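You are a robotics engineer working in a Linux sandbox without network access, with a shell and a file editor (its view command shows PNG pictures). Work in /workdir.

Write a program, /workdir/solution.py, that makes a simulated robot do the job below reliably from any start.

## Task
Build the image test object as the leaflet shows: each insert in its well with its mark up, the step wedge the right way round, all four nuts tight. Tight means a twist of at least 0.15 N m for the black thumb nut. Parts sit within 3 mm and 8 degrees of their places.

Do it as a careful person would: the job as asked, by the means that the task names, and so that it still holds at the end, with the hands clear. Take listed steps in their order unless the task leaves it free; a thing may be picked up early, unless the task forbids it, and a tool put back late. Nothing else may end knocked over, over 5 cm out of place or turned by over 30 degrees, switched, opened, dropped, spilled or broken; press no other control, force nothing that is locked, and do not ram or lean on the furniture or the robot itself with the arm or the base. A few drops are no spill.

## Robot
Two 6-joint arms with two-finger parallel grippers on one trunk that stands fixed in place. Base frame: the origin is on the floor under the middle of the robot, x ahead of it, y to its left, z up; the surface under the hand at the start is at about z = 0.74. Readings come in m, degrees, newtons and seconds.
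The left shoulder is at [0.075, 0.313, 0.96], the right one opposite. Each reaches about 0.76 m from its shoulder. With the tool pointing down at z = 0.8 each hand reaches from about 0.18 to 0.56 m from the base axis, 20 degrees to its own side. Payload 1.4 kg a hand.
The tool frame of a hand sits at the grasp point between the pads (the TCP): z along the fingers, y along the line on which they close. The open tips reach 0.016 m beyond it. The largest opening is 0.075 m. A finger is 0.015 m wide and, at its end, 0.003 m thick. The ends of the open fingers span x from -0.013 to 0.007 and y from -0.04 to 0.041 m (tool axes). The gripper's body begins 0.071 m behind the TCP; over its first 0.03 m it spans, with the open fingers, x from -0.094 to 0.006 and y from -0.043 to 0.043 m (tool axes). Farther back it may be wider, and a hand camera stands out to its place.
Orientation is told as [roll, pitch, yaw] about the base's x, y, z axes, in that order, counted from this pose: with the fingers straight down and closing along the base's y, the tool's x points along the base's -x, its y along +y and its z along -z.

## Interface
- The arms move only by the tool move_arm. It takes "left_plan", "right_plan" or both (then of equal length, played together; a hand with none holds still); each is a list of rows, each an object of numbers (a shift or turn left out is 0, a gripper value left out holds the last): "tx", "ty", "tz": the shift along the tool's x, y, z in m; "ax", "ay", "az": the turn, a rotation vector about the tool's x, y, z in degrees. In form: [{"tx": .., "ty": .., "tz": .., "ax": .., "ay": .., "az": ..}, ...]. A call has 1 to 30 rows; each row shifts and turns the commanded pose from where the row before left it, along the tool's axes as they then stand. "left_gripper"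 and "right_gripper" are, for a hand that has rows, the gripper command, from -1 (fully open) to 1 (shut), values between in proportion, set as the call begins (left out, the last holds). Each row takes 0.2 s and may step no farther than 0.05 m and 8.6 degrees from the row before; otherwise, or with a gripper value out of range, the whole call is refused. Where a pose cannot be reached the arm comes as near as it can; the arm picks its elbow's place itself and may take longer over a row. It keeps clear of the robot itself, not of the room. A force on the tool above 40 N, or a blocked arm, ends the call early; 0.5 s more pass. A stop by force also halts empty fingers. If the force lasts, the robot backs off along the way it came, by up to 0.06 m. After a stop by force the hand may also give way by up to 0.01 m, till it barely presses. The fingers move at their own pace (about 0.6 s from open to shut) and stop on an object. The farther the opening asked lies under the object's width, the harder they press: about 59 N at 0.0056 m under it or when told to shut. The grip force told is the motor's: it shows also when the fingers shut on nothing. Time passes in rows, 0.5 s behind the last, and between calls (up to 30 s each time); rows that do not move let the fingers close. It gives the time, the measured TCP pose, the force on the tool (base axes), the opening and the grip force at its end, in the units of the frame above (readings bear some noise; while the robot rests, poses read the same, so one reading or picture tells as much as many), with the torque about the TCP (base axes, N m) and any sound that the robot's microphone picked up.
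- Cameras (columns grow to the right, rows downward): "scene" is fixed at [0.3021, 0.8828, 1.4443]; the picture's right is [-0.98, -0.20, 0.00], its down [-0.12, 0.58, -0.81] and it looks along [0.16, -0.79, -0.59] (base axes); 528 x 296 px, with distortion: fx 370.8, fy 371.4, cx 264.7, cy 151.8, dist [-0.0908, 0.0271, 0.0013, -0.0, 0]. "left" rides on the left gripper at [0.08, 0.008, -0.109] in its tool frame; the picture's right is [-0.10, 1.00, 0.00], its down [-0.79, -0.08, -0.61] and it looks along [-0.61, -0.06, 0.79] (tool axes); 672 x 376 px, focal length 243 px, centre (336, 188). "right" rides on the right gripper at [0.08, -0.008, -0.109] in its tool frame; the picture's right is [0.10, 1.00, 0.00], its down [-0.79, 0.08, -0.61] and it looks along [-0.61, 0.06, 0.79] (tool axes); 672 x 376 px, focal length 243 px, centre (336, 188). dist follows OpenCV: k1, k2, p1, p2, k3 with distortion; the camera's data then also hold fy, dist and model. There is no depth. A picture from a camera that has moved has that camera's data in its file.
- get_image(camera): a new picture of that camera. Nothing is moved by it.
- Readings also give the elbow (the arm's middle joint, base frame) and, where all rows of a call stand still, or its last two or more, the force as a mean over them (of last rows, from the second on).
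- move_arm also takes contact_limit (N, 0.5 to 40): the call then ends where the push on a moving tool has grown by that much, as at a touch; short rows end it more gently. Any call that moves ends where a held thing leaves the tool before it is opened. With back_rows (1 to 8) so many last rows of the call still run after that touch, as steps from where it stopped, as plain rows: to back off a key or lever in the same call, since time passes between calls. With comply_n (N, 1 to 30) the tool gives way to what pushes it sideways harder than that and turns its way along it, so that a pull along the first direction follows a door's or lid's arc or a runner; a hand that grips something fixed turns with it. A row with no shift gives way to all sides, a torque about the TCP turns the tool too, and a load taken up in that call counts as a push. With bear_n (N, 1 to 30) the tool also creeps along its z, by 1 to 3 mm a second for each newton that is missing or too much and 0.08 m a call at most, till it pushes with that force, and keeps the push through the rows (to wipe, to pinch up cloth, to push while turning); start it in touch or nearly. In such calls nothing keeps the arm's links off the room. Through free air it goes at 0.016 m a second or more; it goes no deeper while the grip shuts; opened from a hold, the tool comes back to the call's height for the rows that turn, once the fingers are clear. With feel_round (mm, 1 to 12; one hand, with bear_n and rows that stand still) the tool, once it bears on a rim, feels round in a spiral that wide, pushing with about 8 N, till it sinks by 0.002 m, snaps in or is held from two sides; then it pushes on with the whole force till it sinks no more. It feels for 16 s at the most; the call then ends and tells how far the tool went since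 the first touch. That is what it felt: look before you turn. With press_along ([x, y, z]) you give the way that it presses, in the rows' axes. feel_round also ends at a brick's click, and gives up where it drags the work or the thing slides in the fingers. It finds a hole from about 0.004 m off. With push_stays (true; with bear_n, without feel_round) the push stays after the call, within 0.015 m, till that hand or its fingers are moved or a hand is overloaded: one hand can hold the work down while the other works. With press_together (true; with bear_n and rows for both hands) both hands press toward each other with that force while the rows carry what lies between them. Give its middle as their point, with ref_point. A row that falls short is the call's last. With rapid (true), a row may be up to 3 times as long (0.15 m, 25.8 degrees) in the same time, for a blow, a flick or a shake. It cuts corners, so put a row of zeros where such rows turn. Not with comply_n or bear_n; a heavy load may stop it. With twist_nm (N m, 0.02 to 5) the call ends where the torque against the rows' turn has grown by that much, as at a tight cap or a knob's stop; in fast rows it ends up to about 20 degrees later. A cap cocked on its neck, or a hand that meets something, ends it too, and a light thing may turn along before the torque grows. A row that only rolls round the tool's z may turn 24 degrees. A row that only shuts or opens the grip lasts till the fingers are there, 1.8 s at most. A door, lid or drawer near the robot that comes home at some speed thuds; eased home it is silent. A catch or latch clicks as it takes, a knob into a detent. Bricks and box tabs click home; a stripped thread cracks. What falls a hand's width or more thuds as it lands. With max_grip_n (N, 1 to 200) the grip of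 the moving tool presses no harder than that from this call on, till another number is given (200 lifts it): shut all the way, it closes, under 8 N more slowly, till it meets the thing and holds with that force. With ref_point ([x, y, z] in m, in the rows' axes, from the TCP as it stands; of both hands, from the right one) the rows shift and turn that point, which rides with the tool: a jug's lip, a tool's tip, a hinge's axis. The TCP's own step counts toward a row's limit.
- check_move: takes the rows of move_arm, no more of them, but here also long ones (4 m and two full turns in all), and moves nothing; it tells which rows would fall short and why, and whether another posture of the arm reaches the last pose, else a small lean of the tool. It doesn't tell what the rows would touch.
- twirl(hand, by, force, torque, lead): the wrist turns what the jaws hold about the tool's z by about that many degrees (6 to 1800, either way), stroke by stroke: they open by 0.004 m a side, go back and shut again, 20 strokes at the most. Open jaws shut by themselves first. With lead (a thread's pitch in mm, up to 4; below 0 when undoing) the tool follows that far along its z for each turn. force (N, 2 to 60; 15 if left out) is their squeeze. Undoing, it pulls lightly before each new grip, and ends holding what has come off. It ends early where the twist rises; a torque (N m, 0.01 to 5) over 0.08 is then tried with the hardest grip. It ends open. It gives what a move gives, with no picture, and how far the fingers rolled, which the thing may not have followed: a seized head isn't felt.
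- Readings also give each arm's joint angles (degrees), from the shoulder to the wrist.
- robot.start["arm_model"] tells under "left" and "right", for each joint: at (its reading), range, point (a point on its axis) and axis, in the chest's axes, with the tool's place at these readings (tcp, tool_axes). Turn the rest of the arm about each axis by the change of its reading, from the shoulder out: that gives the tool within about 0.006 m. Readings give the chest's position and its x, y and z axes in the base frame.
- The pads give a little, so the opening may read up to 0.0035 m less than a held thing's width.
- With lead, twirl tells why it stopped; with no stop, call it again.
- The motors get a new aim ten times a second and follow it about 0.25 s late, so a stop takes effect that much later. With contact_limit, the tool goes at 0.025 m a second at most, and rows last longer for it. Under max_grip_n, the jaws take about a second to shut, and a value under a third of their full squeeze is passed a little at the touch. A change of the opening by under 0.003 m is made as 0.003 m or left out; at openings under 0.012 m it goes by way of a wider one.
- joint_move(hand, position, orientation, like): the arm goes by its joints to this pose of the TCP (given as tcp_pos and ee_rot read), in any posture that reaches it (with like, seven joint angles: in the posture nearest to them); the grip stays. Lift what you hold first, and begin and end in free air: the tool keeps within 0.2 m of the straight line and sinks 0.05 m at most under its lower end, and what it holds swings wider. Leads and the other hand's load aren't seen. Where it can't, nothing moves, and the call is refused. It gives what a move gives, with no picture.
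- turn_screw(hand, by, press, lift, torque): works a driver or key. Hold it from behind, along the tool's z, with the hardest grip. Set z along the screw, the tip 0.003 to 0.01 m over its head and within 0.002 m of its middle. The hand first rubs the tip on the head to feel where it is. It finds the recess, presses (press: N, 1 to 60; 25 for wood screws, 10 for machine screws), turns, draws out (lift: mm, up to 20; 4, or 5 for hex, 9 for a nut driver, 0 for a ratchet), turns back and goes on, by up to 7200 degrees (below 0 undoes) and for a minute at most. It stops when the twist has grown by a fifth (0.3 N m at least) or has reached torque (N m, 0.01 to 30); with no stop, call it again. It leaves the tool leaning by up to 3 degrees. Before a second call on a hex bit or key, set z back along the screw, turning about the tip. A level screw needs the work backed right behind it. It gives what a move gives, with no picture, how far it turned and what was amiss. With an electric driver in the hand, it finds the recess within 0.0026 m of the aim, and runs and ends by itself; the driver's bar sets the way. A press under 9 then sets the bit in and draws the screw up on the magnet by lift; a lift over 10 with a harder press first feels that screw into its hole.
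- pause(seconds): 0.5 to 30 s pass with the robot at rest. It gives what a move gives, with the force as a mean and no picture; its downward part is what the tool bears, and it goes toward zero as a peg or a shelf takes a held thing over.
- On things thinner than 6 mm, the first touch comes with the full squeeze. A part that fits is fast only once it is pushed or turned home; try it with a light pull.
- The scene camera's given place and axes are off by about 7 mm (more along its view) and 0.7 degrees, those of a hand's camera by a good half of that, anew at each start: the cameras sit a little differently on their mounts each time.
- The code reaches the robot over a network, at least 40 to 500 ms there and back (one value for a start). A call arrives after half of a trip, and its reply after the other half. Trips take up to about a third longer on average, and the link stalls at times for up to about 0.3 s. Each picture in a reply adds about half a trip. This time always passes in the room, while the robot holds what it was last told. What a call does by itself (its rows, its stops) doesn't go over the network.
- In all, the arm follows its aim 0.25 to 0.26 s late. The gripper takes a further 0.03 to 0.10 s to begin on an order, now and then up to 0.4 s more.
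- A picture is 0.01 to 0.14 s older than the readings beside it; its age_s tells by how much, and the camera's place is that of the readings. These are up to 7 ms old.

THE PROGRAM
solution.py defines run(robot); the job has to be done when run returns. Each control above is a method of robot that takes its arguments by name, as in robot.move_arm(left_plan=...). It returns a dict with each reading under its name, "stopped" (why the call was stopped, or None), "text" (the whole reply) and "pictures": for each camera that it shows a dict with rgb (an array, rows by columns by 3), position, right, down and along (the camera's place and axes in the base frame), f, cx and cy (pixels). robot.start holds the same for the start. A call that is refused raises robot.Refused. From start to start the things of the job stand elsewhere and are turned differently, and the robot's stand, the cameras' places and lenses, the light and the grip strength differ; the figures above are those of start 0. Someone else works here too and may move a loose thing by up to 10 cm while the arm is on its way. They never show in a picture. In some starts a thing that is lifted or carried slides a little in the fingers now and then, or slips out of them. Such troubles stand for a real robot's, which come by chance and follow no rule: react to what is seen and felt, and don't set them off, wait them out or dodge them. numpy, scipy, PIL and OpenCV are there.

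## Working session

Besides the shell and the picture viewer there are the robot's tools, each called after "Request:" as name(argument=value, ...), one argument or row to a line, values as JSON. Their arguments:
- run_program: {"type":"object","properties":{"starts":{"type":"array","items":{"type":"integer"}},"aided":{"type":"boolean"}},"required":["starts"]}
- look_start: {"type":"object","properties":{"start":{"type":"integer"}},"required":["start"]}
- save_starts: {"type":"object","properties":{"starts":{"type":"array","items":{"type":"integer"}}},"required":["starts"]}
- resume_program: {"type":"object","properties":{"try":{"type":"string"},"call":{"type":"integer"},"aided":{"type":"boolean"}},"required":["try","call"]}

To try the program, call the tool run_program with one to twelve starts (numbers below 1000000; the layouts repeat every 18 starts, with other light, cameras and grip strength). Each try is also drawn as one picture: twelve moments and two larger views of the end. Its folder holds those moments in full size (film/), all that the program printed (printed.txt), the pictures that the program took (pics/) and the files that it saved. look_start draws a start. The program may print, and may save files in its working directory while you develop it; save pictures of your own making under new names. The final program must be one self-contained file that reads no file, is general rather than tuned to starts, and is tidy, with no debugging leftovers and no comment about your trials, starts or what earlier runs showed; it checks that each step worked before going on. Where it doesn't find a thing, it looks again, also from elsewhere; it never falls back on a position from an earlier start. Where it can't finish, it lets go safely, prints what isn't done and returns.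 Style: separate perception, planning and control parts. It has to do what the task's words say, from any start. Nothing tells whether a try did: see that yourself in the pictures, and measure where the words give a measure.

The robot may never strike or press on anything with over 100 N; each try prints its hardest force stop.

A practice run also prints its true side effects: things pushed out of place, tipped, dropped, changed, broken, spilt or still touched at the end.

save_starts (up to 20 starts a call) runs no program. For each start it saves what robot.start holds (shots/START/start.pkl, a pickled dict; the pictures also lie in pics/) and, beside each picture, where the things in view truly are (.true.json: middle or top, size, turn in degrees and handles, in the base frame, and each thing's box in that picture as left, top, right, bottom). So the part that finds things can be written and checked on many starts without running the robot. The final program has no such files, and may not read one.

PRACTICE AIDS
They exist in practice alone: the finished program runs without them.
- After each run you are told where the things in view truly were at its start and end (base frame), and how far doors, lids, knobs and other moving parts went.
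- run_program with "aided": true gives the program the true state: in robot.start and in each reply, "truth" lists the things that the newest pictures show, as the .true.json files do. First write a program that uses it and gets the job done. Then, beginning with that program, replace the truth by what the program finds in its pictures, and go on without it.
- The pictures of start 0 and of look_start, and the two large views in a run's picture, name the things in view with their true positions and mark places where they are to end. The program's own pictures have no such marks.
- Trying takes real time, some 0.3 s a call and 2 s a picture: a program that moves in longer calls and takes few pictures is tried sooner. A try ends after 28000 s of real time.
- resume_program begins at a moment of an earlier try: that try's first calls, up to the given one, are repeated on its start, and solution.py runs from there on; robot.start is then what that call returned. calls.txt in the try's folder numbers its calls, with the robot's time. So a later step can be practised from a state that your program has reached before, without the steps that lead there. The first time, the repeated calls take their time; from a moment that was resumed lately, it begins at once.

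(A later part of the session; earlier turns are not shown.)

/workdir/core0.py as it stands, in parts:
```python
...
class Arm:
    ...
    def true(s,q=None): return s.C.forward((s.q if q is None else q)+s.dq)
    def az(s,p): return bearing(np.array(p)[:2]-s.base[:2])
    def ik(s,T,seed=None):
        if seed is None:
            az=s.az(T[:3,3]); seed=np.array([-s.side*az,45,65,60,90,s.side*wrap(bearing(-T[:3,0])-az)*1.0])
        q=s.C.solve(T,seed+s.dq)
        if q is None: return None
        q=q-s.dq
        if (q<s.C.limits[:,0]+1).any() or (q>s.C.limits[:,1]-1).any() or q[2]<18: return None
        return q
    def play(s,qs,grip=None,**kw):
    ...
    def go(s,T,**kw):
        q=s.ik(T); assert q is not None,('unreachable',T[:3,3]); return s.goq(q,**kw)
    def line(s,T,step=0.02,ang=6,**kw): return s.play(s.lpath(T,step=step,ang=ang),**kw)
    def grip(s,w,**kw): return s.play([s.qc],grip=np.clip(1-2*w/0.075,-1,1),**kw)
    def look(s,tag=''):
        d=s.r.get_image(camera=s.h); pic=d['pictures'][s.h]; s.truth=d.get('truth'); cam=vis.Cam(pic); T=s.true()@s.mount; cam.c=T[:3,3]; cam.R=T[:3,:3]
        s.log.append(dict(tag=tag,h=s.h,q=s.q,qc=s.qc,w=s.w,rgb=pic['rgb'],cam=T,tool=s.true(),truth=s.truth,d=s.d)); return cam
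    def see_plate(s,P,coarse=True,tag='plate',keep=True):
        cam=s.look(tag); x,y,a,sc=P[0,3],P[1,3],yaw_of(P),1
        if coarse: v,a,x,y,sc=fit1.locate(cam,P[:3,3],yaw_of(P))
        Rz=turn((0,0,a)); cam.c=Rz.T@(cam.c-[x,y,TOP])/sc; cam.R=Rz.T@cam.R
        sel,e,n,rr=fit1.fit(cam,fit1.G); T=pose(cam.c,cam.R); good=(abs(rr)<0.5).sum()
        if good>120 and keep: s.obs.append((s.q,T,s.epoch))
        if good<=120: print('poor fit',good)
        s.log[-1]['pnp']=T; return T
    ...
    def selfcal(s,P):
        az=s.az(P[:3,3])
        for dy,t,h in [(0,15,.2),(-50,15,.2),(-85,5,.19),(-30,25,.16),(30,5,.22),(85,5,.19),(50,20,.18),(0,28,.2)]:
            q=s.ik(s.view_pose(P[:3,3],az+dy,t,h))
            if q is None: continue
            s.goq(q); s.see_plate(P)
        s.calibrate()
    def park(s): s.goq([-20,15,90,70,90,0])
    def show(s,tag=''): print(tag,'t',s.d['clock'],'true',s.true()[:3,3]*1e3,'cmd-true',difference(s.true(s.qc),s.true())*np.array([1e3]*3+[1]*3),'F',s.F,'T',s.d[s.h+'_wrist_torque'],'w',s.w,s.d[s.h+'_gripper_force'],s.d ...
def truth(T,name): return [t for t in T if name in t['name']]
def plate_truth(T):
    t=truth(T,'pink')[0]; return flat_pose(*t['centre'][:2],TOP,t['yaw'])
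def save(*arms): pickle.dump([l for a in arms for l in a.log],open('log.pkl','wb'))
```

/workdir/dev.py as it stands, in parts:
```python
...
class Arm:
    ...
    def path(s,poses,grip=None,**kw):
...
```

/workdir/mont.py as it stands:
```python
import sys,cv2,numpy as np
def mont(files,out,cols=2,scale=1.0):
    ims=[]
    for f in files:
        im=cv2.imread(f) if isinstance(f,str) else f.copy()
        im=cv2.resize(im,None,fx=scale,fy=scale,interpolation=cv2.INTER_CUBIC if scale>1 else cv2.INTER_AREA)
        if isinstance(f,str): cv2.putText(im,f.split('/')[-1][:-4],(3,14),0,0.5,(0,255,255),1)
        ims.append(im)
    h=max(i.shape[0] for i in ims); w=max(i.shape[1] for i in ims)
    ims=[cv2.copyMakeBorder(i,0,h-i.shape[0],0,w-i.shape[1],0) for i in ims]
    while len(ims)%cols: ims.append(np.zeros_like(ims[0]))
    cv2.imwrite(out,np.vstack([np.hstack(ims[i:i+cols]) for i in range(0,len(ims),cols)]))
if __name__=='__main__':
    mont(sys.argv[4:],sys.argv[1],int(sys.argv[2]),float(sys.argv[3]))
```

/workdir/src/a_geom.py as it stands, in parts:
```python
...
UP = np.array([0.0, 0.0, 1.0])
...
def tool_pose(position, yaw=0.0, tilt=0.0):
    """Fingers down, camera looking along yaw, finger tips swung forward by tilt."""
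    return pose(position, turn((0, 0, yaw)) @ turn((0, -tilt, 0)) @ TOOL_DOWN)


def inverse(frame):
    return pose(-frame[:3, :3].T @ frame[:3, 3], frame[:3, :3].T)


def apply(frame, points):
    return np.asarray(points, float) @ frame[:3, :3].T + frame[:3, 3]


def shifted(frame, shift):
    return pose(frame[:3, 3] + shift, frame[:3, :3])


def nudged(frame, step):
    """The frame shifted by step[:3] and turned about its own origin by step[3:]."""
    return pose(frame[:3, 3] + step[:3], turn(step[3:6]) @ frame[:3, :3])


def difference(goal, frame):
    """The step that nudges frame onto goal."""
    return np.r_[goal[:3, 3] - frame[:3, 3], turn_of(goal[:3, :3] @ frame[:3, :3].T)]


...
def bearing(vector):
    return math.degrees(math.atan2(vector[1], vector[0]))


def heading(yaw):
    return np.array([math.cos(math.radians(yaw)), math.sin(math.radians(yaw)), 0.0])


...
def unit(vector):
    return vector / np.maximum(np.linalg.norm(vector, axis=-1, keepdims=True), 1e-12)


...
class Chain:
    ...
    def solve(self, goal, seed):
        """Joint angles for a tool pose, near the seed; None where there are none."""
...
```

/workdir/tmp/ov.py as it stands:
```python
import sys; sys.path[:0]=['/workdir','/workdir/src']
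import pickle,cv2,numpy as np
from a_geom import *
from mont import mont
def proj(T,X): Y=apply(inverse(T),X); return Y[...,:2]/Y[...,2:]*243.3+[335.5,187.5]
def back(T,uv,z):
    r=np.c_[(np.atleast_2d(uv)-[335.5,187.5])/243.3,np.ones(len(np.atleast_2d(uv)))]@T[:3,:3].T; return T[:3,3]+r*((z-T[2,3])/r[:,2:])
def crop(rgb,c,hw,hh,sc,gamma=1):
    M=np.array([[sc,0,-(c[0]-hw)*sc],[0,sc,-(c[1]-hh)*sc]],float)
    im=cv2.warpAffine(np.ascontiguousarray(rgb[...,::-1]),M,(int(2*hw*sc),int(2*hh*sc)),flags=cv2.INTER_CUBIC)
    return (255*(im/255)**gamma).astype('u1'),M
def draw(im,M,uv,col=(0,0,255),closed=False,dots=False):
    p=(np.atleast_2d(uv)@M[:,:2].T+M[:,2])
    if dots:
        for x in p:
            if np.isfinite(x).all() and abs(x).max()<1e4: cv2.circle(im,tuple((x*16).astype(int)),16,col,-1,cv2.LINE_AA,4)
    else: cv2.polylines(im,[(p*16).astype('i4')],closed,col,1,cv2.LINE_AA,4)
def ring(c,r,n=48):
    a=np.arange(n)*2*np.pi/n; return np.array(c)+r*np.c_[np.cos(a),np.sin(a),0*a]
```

View /workdir/tmp/m.png

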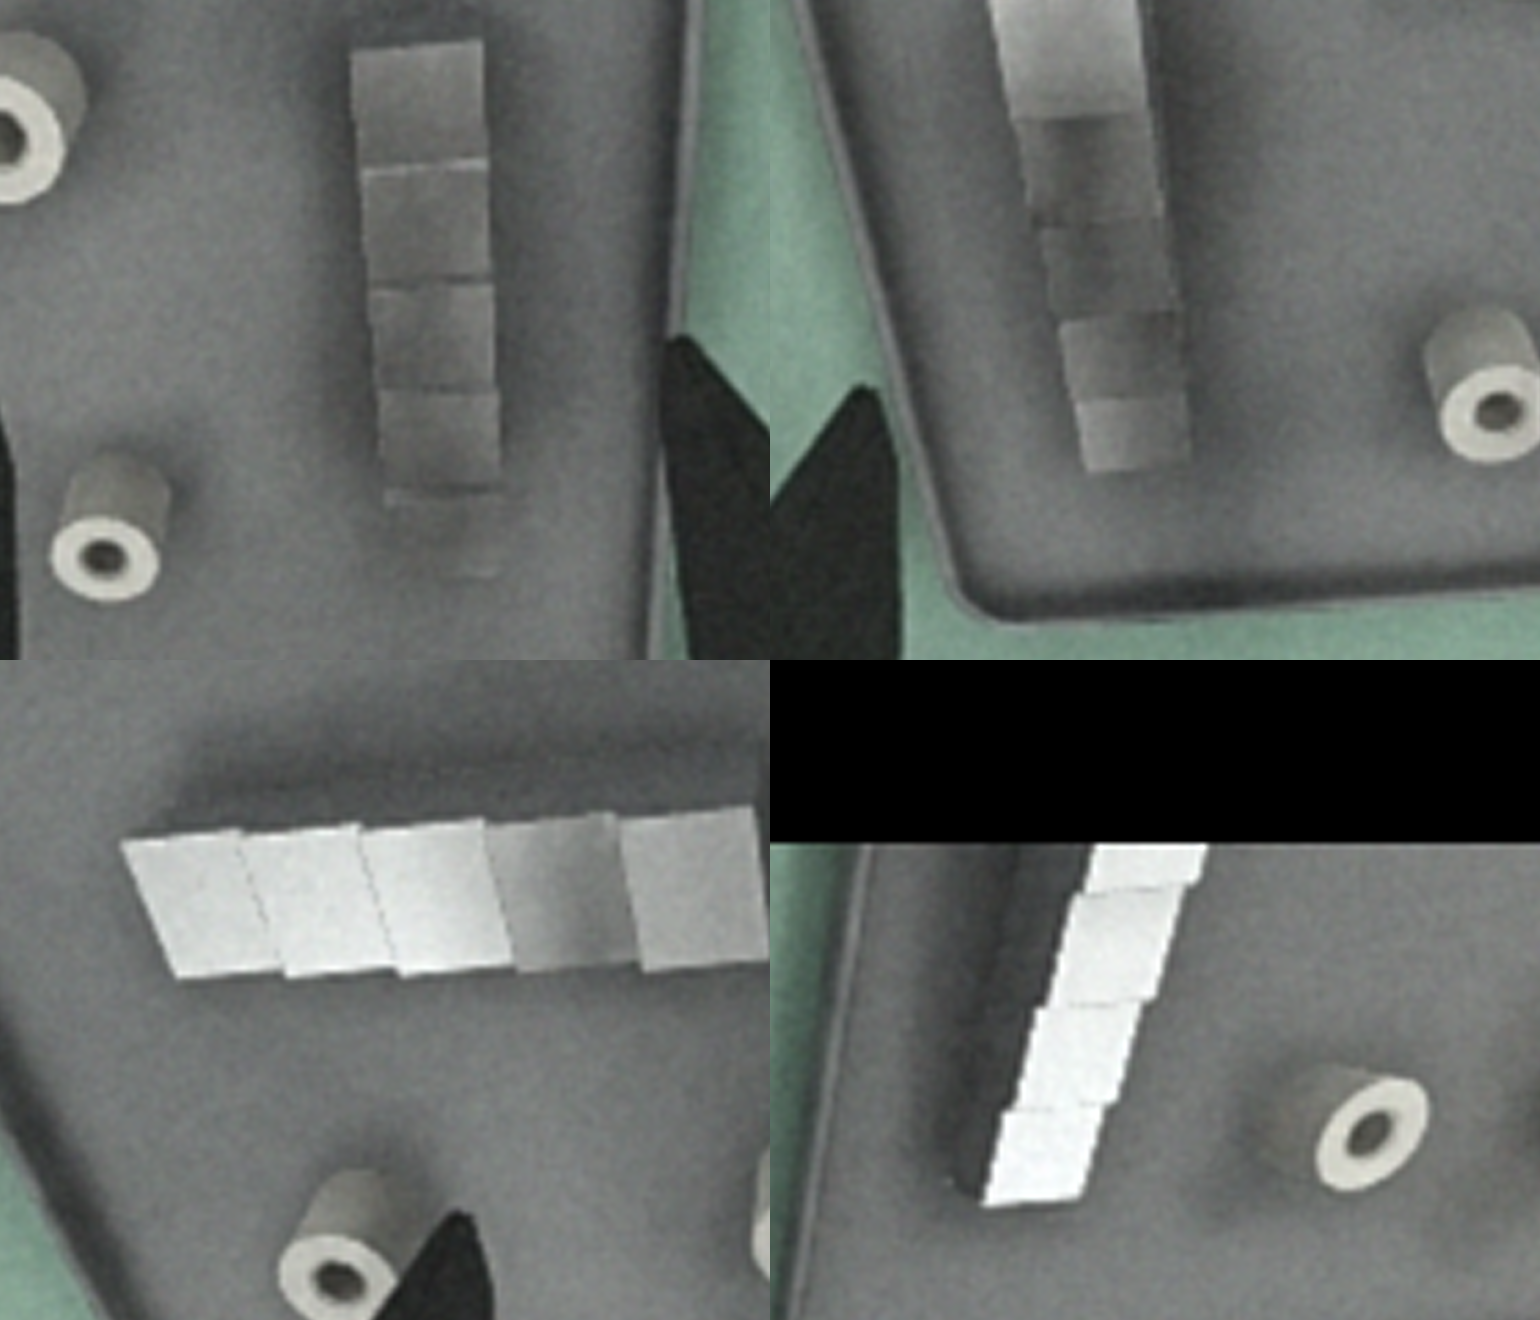

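```bash
cd /workdir; cat > solution.py <<'EOF'
import sys; sys.path.insert(0,'/workdir')
from core0 import *
BAND=np.array([0.6,1.0,0.8,0.7,0.7,0.6])
def run(robot):
    L,R=Arm(robot,'left'),Arm(robot,'right')
    try:
        R.park(); P=plate_truth(robot.start['truth']); R.selfcal(P); R.park(); L.selfcal(P)
        R.go(tool_pose((0.35,-0.02,1.04),75,70))
        for y,g in [(0,0.075),(-15,0.0),(-100,0.03),(-100,0)]:
            L.go(tool_pose((0.38,0.09,0.965),y,0)); L.grip(g); R.look('grip'); R.log[-1]['other']=L.true()
        R.park(); L.grip(0); P=L.plate
        w=apply(P,[-0.016,0,0]); yaw=L.az(w); T=tool_pose(w,yaw,15); T=shifted(T,-0.016*T[:3,2])
        L.go(shifted(T,[0,0,.05])); L.line(shifted(T,[0,0,.01]),step=0.01); L.show(); L.look('pin')
        L.line(shifted(T,[0,0,-.016]),step=0.005); L.show(); L.look('pin')
        d=np.r_[np.array([0.31,-0.02])-P[:2,3],0]
        for k in range(1,5):
            L.line(shifted(T,[0,0,-.016]+d*k/4),step=0.008); L.show('drag'); L.look('pin'); print(truth(L.truth,'pink')[0]['centre'],truth(L.truth,'pink')[0]['yaw'],truth(L.truth,'pink')[0]['tilt'])
        L.line(L.true()); L.line(shifted(L.true(),[0,0,.08])); L.grip(0.022); L.look()
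        L.epoch=1; L.selfcal(plate_truth(L.truth)); P=L.plate
        T0=tool_pose(apply(P,[0,0,0.036]),-45,10); rng=np.random.default_rng(1)
        L.go(shifted(T0,[0,0,.03]))
        for mode in ('plain','dither1','dither2','approach'):
          for k in range(6):
            T=shifted(T0,rng.uniform(-.002,.002,3)*(k>0)); q=L.ik(T)
            if mode=='plain': L.play([q,q])
            elif mode=='dither1': L.play([q+BAND*1.6*(1-i/14)*(-1)**i for i in range(15)])
            elif mode=='dither2': L.play([q+BAND*1.3*(1-i/20)*(-1)**(i//2) for i in range(21)])
            else:
                qa=L.ik(shifted(T,[0,0,0.018])); qa=qa+[1.2,0,0,0,1.5,1.2]; L.play([qa,qa,qa]+[qa+(q-qa)*f for f in (.3,.55,.75,.88,.96,1)])
            c=L.see_plate(P,coarse=False,keep=False); tr=P@c@inverse(L.mount)
            print(mode,'true-goal',difference(tr,T)[:3]*1e3,difference(tr,T)[3:],'true-model',difference(tr,L.true())[:3]*1e3,'qc-q',q-L.q)
    finally: save(L,R)
EOF
```

```text
(no output)
```

Request:
run_program(
  starts=[3],
  aided=true,
)

```text
start 3: the program ran to its end; ended at 185 s after 129 calls; force stops 0; side effects: none; picture: runs/007_start3/film.png
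truly, at the start (base frame, m): pink insert plate middle [0.456, -0.005, 0.766], turned 179.0 degrees; blue fibre insert middle [0.545, 0.29, 0.758], turned -90.0 degrees; yellow speck insert middle [0.649, 0.356, 0.758], turned -90.0 degrees; green mass insert middle [0.597, 0.224, 0.758], turned -90.0 degrees; green mass insert middle [0.649, 0.29, 0.758], turned -90.0 degrees; blue fibre insert middle [0.597, 0.356, 0.758], turned -90.0 degrees; yellow speck insert middle [0.545, 0.224, 0.758], turned -90.0 degrees; yellow speck insert middle [0.597, 0.29, 0.758], turned -90.0 degrees; green mass insert middle [0.545, 0.356, 0.758], turned -90.0 degrees; blue fibre insert middle [0.649, 0.224, 0.758], turned -90.0 degrees; step wedge middle [0.441, 0.254, 0.758], turned 0.0 degrees; clear cover plate middle [0.545, -0.176, 0.753], turned 0.0 degrees; red contrast plug middle [0.253, -0.242, 0.751], turned 144.0 degrees; white spacer middle [0.493, 0.356, 0.753], turned -90.0 degrees; white spacer middle [0.493, 0.29, 0.753], turned -90.0 degrees; white spacer middle [0.493, 0.224, 0.753], turned -90.0 degrees
truly, at the end (base frame, m): pink insert plate middle [0.42, -0.012, 0.766], turned 178.0 degrees; yellow speck insert middle [0.649, 0.356, 0.758], turned -90.0 degrees; green mass insert middle [0.649, 0.29, 0.758], turned -90.0 degrees; step wedge middle [0.441, 0.254, 0.758], turned 0.0 degrees; clear cover plate middle [0.545, -0.176, 0.753], turned 0.0 degrees; red contrast plug middle [0.253, -0.242, 0.751], turned 144.0 degrees; white spacer middle [0.441, 0.356, 0.753], turned -90.0 degrees; black thumb nut middle [0.649, -0.284, 0.751], turned -90.0 degrees; black thumb nut middle [0.597, -0.284, 0.751], turned -90.0 degrees; black thumb nut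 middle [0.545, -0.284, 0.751], turned -90.0 degrees; black thumb nut middle [0.474, -0.295, 0.751], turned 95.0 degrees; cover tray middle [0.545, -0.21, 0.746], turned -90.0 degrees; pink patient top middle [0.557, -0.453, 0.784], its own corners (two of the hem, then the upper outer ends) [[0.566, -0.547, 0.744], [0.538, -0.443, 0.742], [0.686, -0.534, 0.752], [0.498, -0.522, 0.741]], the middle of its top edge [0.59, -0.343, 0.744], 12% lying open; insert tray middle [0.545, 0.29, 0.746], turned -90.0 degrees; test object leaflet middle [0.82, -0.059, 0.873], turned -88.0 degrees
e-goal [ 0.28 -0.39  2.98] [-0.18 -0.43 -0.21] true-model [ 0.49 -0.4   0.  ] qc-q [-0.04  0.85 -0.88  0.56 -0.04  0.11]
dither1 true-goal [-1.59  1.59 -2.8 ] [ 0.5   0.45 -0.26] true-model [ 0.57  0.11 -0.22] qc-q [-0.06 -0.14 -0.36 -0.03 -0.03  0.13]
dither1 true-goal [ 0.35  0.78 -0.81] [0.34 0.2  0.03] true-model [ 0.69 -0.   -0.43] qc-q [ 0.03 -0.11  0.12 -0.26 -0.04 -0.03]
dither1 true-goal [-1.08  0.54 -0.41] [ 0.22  0.13 -0.02] true-model [ 0.26 -0.38 -0.57] qc-q [-0.03  0.28 -0.48  0.08 -0.07 -0.16]
dither1 true-goal [-0.42  0.85 -3.19] [ 0.21  0.22 -0.05] true-model [ 0.69  0.14 -0.44] qc-q [-0.   -0.16 -0.36  0.28  0.08  0.06]
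dither1 true-goal [-1.47  1.77 -4.41] [ 0.28  0.37 -0.14] true-model [ 0.82  0.37 -0.8 ] qc-q [-0.04 -0.05 -0.77  0.45  0.07  0.11]
dither1 true-goal [-2.33  1.77 -6.79] [ 0.57  0.62 -0.21] true-model [ 0.28 -0.02 -0.87] qc-q [-0.03 -0.45 -0.58  0.35  0.04  0.04]
dither2 true-goal [-0.1  -0.04 -3.46] [ 0.19  0.09 -0.24] true-model [ 0.26 -0.39 -0.49] qc-q [ 0.   -0.22 -0.3   0.44  0.02  0.07]
dither2 true-goal [-0.43  0.37 -2.73] [ 0.13  0.23 -0.22] true-model [ 0.39 -0.03 -0.63] qc-q [ 0.02 -0.07 -0.38  0.35  0.18  0.12]
dither2 true-goal [ 1.   -0.29  0.4 ] [-0.16  0.01 -0.07] true-model [ 0.78  0.56 -0.45] qc-q [ 0.02  0.16 -0.1   0.19  0.23  0.05]
dither2 true-goal [-1.99  0.11 -4.39] [ 0.29  0.35 -0.14] true-model [ 0.29 -0.5  -0.76] qc-q [-0.09 -0.23 -0.45  0.26  0.09 -0.08]
dither2 true-goal [ 0.31 -0.19 -1.28] [-0.    0.18 -0.11] true-model [ 0.77  0.03 -0.45] qc-q [-0.   -0.08 -0.05  0.07  0.17  0.06]
dither2 true-goal [-1.21  0.05 -2.91] [ 0.21  0.34 -0.37] true-model [ 0.82  0.29 -0.83] qc-q [-0.14 -0.12 -0.27  0.12  0.17  0.16]
approach true-goal [-1.63 -2.56  2.18] [ 0.13 -0.31 -0.39] true-model [-0.37 -1.02 -0.18] qc-q [-0.32  0.38 -0.15 -0.04 -0.23 -0.05]
approach true-goal [-1.32 -4.38  4.82] [ 0.08 -0.56 -0.25] true-model [-0.34 -0.78 -0.21] qc-q [-0.51  0.43  0.4  -0.44 -0.38 -0.36]
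approach true-goal [-1.94 -3.88  3.41] [-0.09 -0.25  0.08] true-model [-0.31 -0.99 -0.09] qc-q [-0.37  0.48 -0.07 -0.07 -0.07 -0.59]
approach true-goal [-0.04 -3.96  4.85] [-0.17 -0.36 -0.32] true-model [-0.36 -0.82 -0.2 ] qc-q [-0.25  0.36  0.52 -0.4   0.01 -0.11]
approach true-goal [-1.45 -2.66 -0.31] [ 0.25 -0.21 -0.05] true-model [-0.41 -0.48 -0.66] qc-q [-0.33  0.03  0.03  0.1  -0.23 -0.38]
approach true-goal [-0.8  -3.51  5.83] [-0.04 -0.53 -0.16] true-model [-0.26 -0.91  0.09] qc-q [-0.34  0.7   0.05 -0.23 -0.24 -0.27]
```

```bash
cd /workdir; head -22 runs/007_start3/printed.txt | cut -c1-190; python3 -c "
import sys; sys.path.insert(0,'tmp')
from ov import *
log=pickle.load(open('runs/007_start3/log.pkl','rb')); ims=[]
for l in log:
  if l['tag']=='grip':
    O=l['other']; c=proj(l['cam'],apply(O,[-0.02,0,-0.03])); im,M=crop(l['rgb'],c,80,80,3.3,0.6)
    for x in np.arange(-0.06,0.021,0.01):
      for z in np.arange(-0.064,0.017,0.01):
        if len(ims)<2: draw(im,M,proj(l['cam'],apply(O,[x,-l['w']/2,z])),dots=True,col=(0,0,255) if abs(x)>1e-6 else (255,0,0))
        else: draw(im,M,proj(l['cam'],apply(O,[0,x+0.02,z])),dots=True,col=(0,0,255) if abs(x+.02)>1e-6 else (255,0,0))
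    ims.append(im[::-1,::-1])
P=[l for l in log if l['tag']=='pin']
for l in P[1:3]: ims.append(crop(l['rgb'],(336,150),110,110,2.4)[0])
mont(ims,'tmp/m.png',3)
"
```

```text
right cal [-0.    0.32  0.44 -1.58 -0.33 -0.72 -1.57  2.67  1.9   0.23 -0.17 -0.39] rms [0.48 0.7  0.58 0.34 0.38 1.03] plate [459.5  -2.6 756. ] 179.24
left cal [-0.   -0.11  1.04  1.69  2.24  0.46  0.19 -0.43 -2.48  0.15  0.18 -0.08] rms [0.46 0.37 0.64 0.47 0.46 0.94] plate [449.52   0.38 756.  ] 178.92
 t 74.6 true [462.21   0.41 789.  ] cmd-true [-0.02  2.13 -7.55  0.51  0.68  0.38] F [ 1.3 -1.6  1.4] T [0.03, 0.04, -0.01] w 0.0 44.5 None
 t 76.6 true [463.45  -0.07 766.09] cmd-true [ -1.26   2.61 -10.64   0.52   0.66   0.31] F [-1.   1.8  3.8] T [0.03, 0.08, -0.02] w 0.0 44.9 None
drag t 78.4 true [455.96  -4.7  766.99] cmd-true [-28.65   2.14 -11.54   1.68   5.33  -0.85] F [ 7.8 -1.8  2. ] T [0.03, 0.07, -0.07] w 0.0 45.1 None
[0.456, -0.005, 0.766] 179.0 0
drag t 80.2 true [437.   -10.45 770.9 ] cmd-true [-44.57   2.8  -15.44   1.74   8.48  -1.94] F [ 6.7 -0.2  1.3] T [0.03, -0.01, -0.02] w 0.0 44.9 None
[0.441, -0.008, 0.766] 178.0 0
drag t 82.0 true [401.92 -24.63 777.37] cmd-true [-44.37  11.88 -21.91   3.     9.65  -1.74] F [ 6.  -2.   5.8] T [-0.02, -0.06, 0.01] w 0.0 44.6 None
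[0.422, -0.011, 0.766] 178.0 0
drag t 83.8 true [363.25 -32.78 777.68] cmd-true [-40.59  14.94 -22.22   3.85   8.31  -1.62] F [ 4.7 -0.8  4.7] T [0.08, -0.14, -0.02] w 0.0 44.2 None
[0.42, -0.012, 0.766] 178.0 0
left cal [-0.   -0.21  1.42  1.49  2.26  0.59 -0.13 -0.64 -3.24  0.11  0.17 -0.09] rms [0.66 0.47 0.6  0.51 0.54 1.23] plate [413.3  -7.  756. ] 177.78
plain true-goal [ 0.05 -2.41  7.35] [-0.34 -0.56 -0.25] true-model [-0.28 -1.01  0.04] qc-q [-0.1   1.07 -0.26 -0.1  -0.01 -0.04]
plain true-goal [-2.5  -0.61  4.01] [-0.04 -0.25 -0.24] true-model [-0.3  -1.08 -0.12] qc-q [-0.14  1.13 -1.14  0.29 -0.04 -0.09]
plain true-goal [-2.01 -1.03  3.51] [-0.01 -0.23 -0.23] true-model [-0.19 -1.11 -0.12] qc-q [-0.15  0.92 -0.86  0.19 -0.04 -0.09]
plain true-goal [-1.42  0.1  -1.45] [ 0.25  0.09 -0.23] true-model [ 0.35 -0.18 -0.54] qc-q [-0.13  0.11 -0.43  0.14 -0.03  0.03]
plain true-goal [-2.47 -0.19 -0.51] [ 0.27  0.08 -0.23] true-model [-0.26 -1.21 -0.34] qc-q [-0.1   0.39 -0.77  0.22 -0.06 -0.06]
plain true-goal [ 0.28 -0.39  2.98] [-0.18 -0.43 -0.21] true-model [ 0.49 -0.4   0.  ] qc-q [-0.04  0.85 -0.88  0.56 -0.04  0.11]
dither1 true-goal [-1.59  1.59 -2.8 ] [ 0.5   0.45 -0.26] true-model [ 0.57  0.11 -0.22] qc-q [-0.06 -0.14 -0.36 -0.03 -0.03  0.13]
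dither1 true-goal [ 0.35  0.78 -0.81] [0.34 0.2  0.03] true-model [ 0.69 -0.   -0.43] qc-q [ 0.03 -0.11  0.12 -0.26 -0.04 -0.03]
dither1 true-goal [-1.08  0.54 -0.41] [ 0.22  0.13 -0.02] true-model [ 0.26 -0.38 -0.57] qc-q [-0.03  0.28 -0.48  0.08 -0.07 -0.16]
```

View /workdir/tmp/m.png

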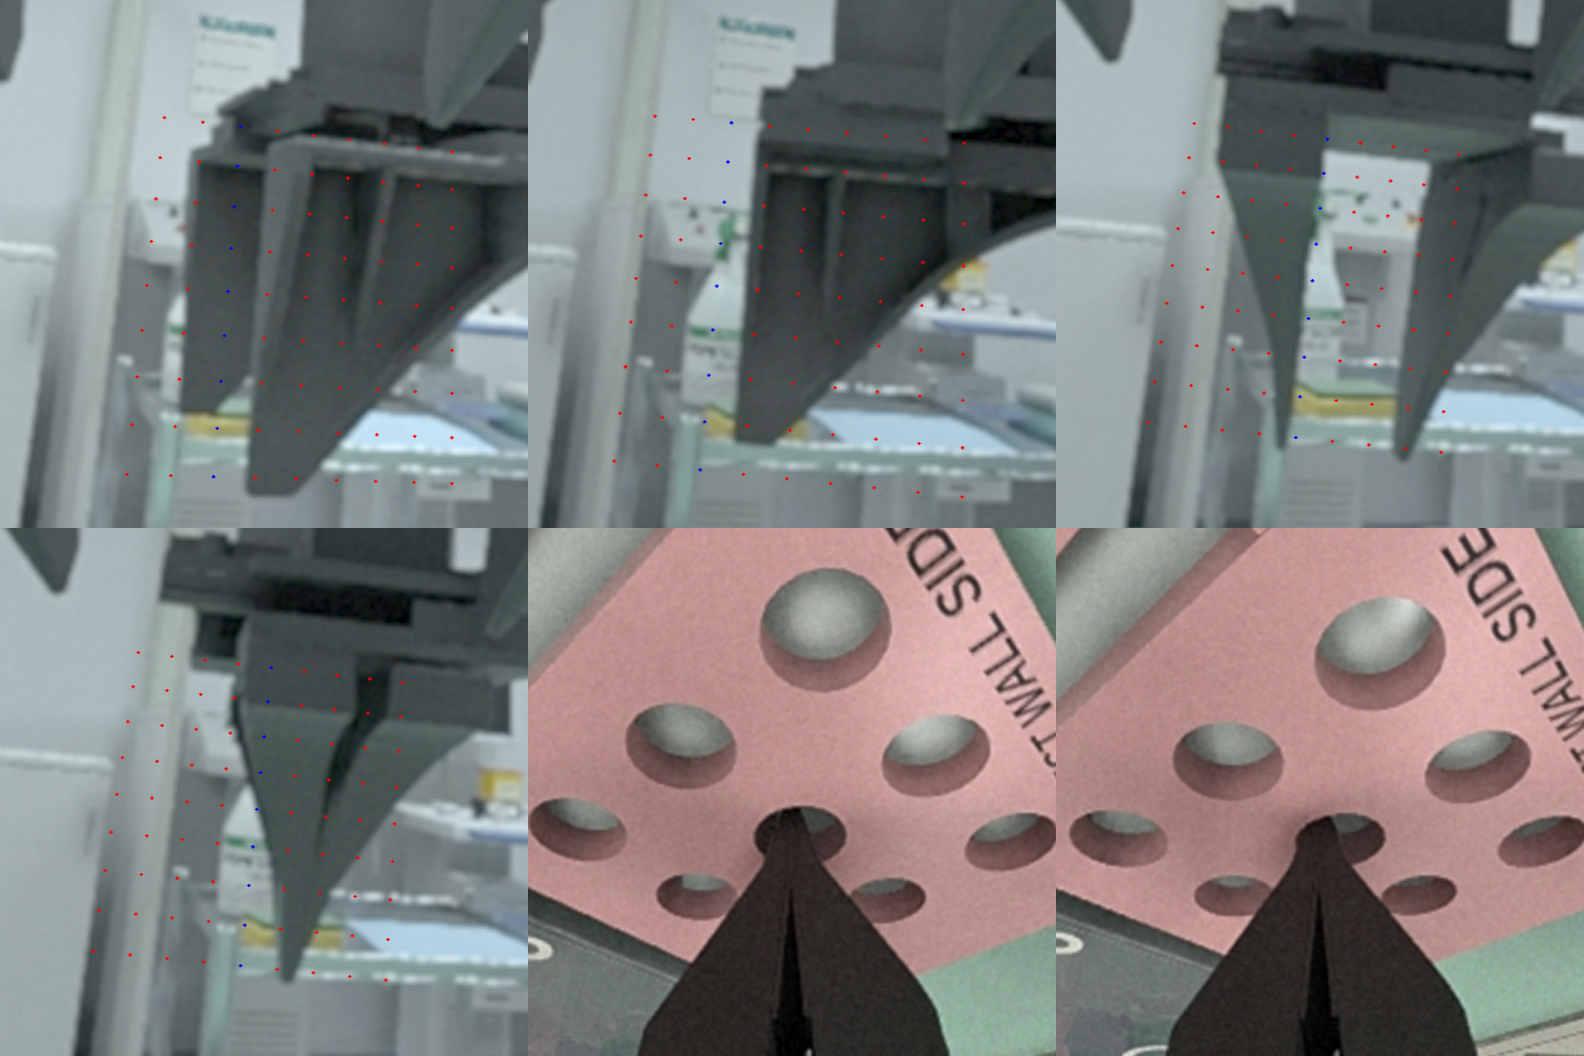

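```bash
cd /workdir
cat > src/b_edges.py <<'EOF'
from a_geom import *
# ----------------------------------------------------------------------------
# Perception: pictures, and fitting known shapes to their edges
# ----------------------------------------------------------------------------

GAMMA = 2.2


class View:
    """A picture in linear light, with the pose of its camera."""

    def __init__(self, picture, camera, gains=(1, 1, 1)):
        linear = (picture["rgb"].astype(np.float32) / 255) ** GAMMA * np.float32(gains)
        self.image = cv2.GaussianBlur(linear, (0, 0), 0.7)
        self.camera = camera
        self.focal = picture["f"]
        self.centre = np.array([picture["cx"], picture["cy"]]) - 0.5
        self.hidden = np.zeros(linear.shape[:2], np.uint8)

    @property
    def eye(self):
        return self.camera[:3, 3]

    def project(self, points):
        local = (points - self.eye) @ self.camera[:3, :3]
        return local[..., :2] / np.maximum(local[..., 2:], 1e-3) * self.focal + self.centre

    def rays(self, pixels):
        flat = (np.asarray(pixels, float) - self.centre) / self.focal
        return np.concatenate([flat, np.ones(flat.shape[:-1] + (1,))], -1) @ self.camera[:3, :3].T

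    def on_level(self, pixels, height):
        rays = self.rays(pixels)
        return self.eye + rays * ((height - self.eye[2]) / np.minimum(rays[..., 2:], -1e-3))

    def outline_mask(self, solids, margin=0):
        """Pixels covered by convex solids, each given by its corners."""
        mask = np.zeros_like(self.hidden)
        for corners in solids:
            corners = corners[(corners - self.eye) @ self.camera[:3, 2] > 0.02]
            if len(corners) > 2:
                hull = cv2.convexHull(np.round(self.project(corners)).astype(np.int32))
                cv2.fillConvexPoly(mask, hull, 1)
        return cv2.dilate(mask, np.ones((2 * margin + 1,) * 2, np.uint8))


def sample(image, pixels, outside=np.nan):
    grid = pixels.reshape(-1, pixels.shape[-2], 2).astype(np.float32)
    values = cv2.remap(image, grid, None, cv2.INTER_LINEAR, borderMode=cv2.BORDER_CONSTANT,
                       borderValue=(outside,) * 4)
    return values.reshape(pixels.shape[:-1] + image.shape[2:])


def edges(points, along, outward, colour):
    """Rows of edge points: place, direction, outward side, and the colour that drops outward.

    A colour of zeros stands for a change of any kind.
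    """
    return np.hstack(np.broadcast_arrays(np.atleast_2d(points), along, outward, colour))


def spokes(count):
    angles = (np.arange(count) + 0.5) * 2 * math.pi / count
    return np.c_[np.cos(angles), np.sin(angles), np.zeros(count)]


def circle_edges(centre, radius, colour, count=32):
    out = spokes(count)
    return edges(np.array(centre) + radius * out, np.cross(UP, out), out, colour)


def line_edges(start, end, outward, colour, spacing=0.003):
    start, end = np.array(start, float), np.array(end, float)
    count = max(1, round(np.linalg.norm(end - start) / spacing))
    steps = (np.arange(count)[:, None] + 0.5) / count
    return edges(start + steps * (end - start), unit(end - start), outward, colour)


def rectangle_edges(centre, half_x, half_y, colour, spacing=0.004):
    rows = []
    for sign in (1, -1):
        for out, along in (((sign * half_x, 0, 0), (0, half_y - 0.002, 0)),
                           ((0, sign * half_y, 0), (half_x - 0.002, 0, 0))):
            middle = np.add(centre, out)
            rows.append(line_edges(middle - along, middle + along, unit(np.array(out)), colour,
                                   spacing))
    return np.vstack(rows)


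def cylinder_edges(eye, radius, bottom, top, colour, centre=(0, 0), count=40):
    """The outline of an upright cylinder as seen from eye."""
    centre = np.array([centre[0], centre[1], 0.0])
    toward = (eye - centre) * (1, 1, 0)
    distance = max(np.linalg.norm(toward), 1e-6)
    facing = spokes(count) @ toward > radius
    lower = circle_edges(centre + bottom * UP, radius, colour, count)
    upper = circle_edges(centre + top * UP, radius, colour, count)
    rows = [lower[facing] if eye[2] > bottom else lower[~facing],
            upper[~facing] if eye[2] > top else upper[facing]]
    if distance > 1.2 * radius:
        for sign in (1, -1):
            out = heading(bearing(toward) + sign * math.degrees(math.acos(radius / distance)))
            side = centre + radius * out
            rows.append(line_edges(side + bottom * UP, side + top * UP, out, colour, 0.002))
    return np.vstack(rows)


class EdgeMatch:
    """Where the edges of a shape at a given pose are found in one view."""

    def __init__(self, view, shape, frame, reach, hidden=None):
        rows = shape(apply(inverse(frame), view.eye))
        points = apply(frame, rows[:, :3])
        pixels = view.project(points)
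        hidden = view.hidden if hidden is None else hidden
        keep = sample(hidden, pixels[None], 1)[0] == 0
        keep &= (points - view.eye) @ view.camera[:3, 2] > 0.03
        self.view, self.share = view, keep.mean()
        rows, points, pixels = rows[keep], points[keep], pixels[keep]
        self.local, self.normals, self.found = rows[:, :3], pixels, pixels
        self.strength = np.zeros(len(rows))
        if not len(rows):
            return
        along = view.project(points + 1e-4 * rows[:, 3:6] @ frame[:3, :3].T) - pixels
        out = view.project(points + 1e-4 * rows[:, 6:9] @ frame[:3, :3].T) - pixels
        normals = unit(along[:, ::-1] * (1, -1))
        normals *= np.where((normals * out).sum(1) < 0, -1, 1)[:, None]
        offsets = np.arange(-reach - 1, reach + 1.01, 0.5)
        profiles = sample(view.image, pixels[:, None] + offsets[:, None] * normals[:, None])
        drops = np.nan_to_num(profiles[:, :-2] - profiles[:, 2:])
        colours = rows[:, 9:12]
        drops = np.where(colours.any(1)[:, None], np.einsum("nsc,nc->ns", drops, colours),
                         np.linalg.norm(drops, axis=2) / math.sqrt(3))
        offsets = offsets[1:-1]
        best = 1 + np.argmax((drops * np.exp(-0.5 * (offsets / reach) ** 2))[:, 1:-1], 1)
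        index = np.arange(len(rows))
        before, peak, after = (drops[index, best + k] for k in (-1, 0, 1))
        bend = np.minimum(before - 2 * peak + after, -1e-9)
        shift = offsets[best] + np.clip(0.25 * (before - after) / bend, -0.5, 0.5)
        level = np.nan_to_num(profiles[index, best + 1].mean(1), nan=1.0)
        valid = (peak >= before) & (peak >= after) & np.isfinite(profiles).all((1, 2))
        self.strength = np.where(valid, peak / (level + 0.01), 0)
        self.normals, self.found = normals, pixels + shift[:, None] * normals

    def misses(self, frame):
        """Distances in pixels from the found edges, and their slopes for a nudge of the frame."""
        view = self.view
        points = apply(frame, self.local)
        local = (points - view.eye) @ view.camera[:3, :3]
        flat = local[:, :2] / local[:, 2:]
        misses = ((flat * view.focal + view.centre - self.found) * self.normals).sum(1)
        slope = np.c_[self.normals, -(self.normals * flat).sum(1)] * view.focal / local[:, 2:]
        slope = slope @ view.camera[:3, :3].T
        return misses, np.c_[slope, np.radians(np.cross(points - frame[:3, 3], slope))]


class Fit:
    """The pose of a shape that best explains its edges in some views.

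    spread holds the standard deviations of the guess (three shifts, three turns), in the axes
    of `axes`. support counts the edge points that agree with the result, and quality is their
    share of all that should show.
    """

    def __init__(self, views, shape, guess, spread, reaches=(6, 4, 2.5, 2), start=None,
                 hidden=None, axes=np.eye(3), faint=0.04):
        basis = np.kron(np.eye(2), axes)
        prior = basis @ np.diag(1 / np.square(spread)) @ basis.T
        self.pose = guess if start is None else start
        masks = hidden or [None] * len(views)
        for reach in reaches:
            matches = [EdgeMatch(view, shape, self.pose, reach, mask)
                       for view, mask in zip(views, masks)]
            trust = np.clip(np.concatenate([m.strength for m in matches]) / faint - 0.5, 0, 1)
            for scale in (0.5 * reach, 0.3 * reach, 0.2 * reach, 0.2 * reach):
                misses, slopes = map(np.concatenate, zip(*(m.misses(self.pose) for m in matches)))
                weights = trust / (1 + (misses / scale) ** 2) / (0.3 + 0.1 * reach) ** 2
                self.information = slopes.T @ (slopes * weights[:, None]) + prior
                pull = prior @ difference(guess, self.pose) - slopes.T @ (weights * misses)
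                self.pose = nudged(self.pose, np.linalg.solve(self.information, pull))
        self.matches, self.misses = matches, misses
        self.agree = trust * (np.abs(misses) < 0.8)
        self.support = self.agree.sum()
        self.quality = self.support / max(len(misses), 1)
        self.deviation = np.sqrt(np.diag(np.linalg.inv(self.information)))
EOF
cat > tmp/t1.py <<'EOF'
import sys; sys.path[:0]=['/workdir','/workdir/src','/workdir/tmp']
import pickle,b_edges
from b_edges import *
np.set_printoptions(precision=2,suppress=True,linewidth=200)
log=pickle.load(open('runs/007_start3/log.pkl','rb'))
PINK=np.array([1,-.3,0])
def plate(r=.0115,sx=.00875,sy=.03675,hx=.1,hy=.0675):
    return [circle_edges((-.016+i*.038,j*.038,0),r,-PINK) for i in(-1,0,1) for j in(-1,0,1)]+[rectangle_edges((.0593,0,0),sx,sy,-PINK),rectangle_edges((0,0,0),hx,hy,PINK)]
E=plate(); rows=np.vstack(E); kind=np.concatenate([np.full(len(e),max(i,8)) for i,e in enumerate(E)])
for g in (1,2.2,3):
  b_edges.GAMMA=g
  for h in ('left','right'):
    out=[]
    for l in [l for l in log if 'pnp' in l and l['h']==h][:8]:
        v=View(dict(rgb=l['rgb'],f=243.3,cx=336,cy=188),l['pnp'])
        f=Fit([v],lambda e:rows,np.eye(4),[.01]*3+[3]*3,(3,2,2)); m=f.matches[0]
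        k=np.array([kind[np.argmin(np.linalg.norm(rows[:,:3]-p,axis=1))] for p in m.local]); ok=f.agree>0.5
        out.append([np.median(f.misses[ok&(k==i)]) for i in (8,9,10)]+[f.quality,np.median(abs(f.misses[ok])),np.median(m.strength)]+list(f.deviation*[1e3,1e3,1e3,1,1,1]))
    print(g,h,np.mean(out,0))
EOF
python3 tmp/t1.py
```

```text
1 left [ 0.15  0.19 -0.07  0.83  0.14  0.16  0.07  0.07  0.13  0.1   0.08  0.05]
1 right [ 0.35  0.25 -0.11  0.77  0.26  0.13  0.08  0.07  0.13  0.11  0.08  0.05]
2.2 left [ 0.06  0.07 -0.01  0.87  0.09  0.41  0.07  0.06  0.12  0.09  0.08  0.05]
2.2 right [ 0.1   0.1  -0.02  0.84  0.09  0.28  0.07  0.06  0.12  0.09  0.07  0.05]
3 left [0.01 0.02 0.02 0.88 0.08 0.58 0.07 0.06 0.12 0.09 0.08 0.05]
3 right [-0.   -0.01  0.03  0.86  0.07  0.38  0.07  0.05  0.11  0.09  0.07  0.04]
```

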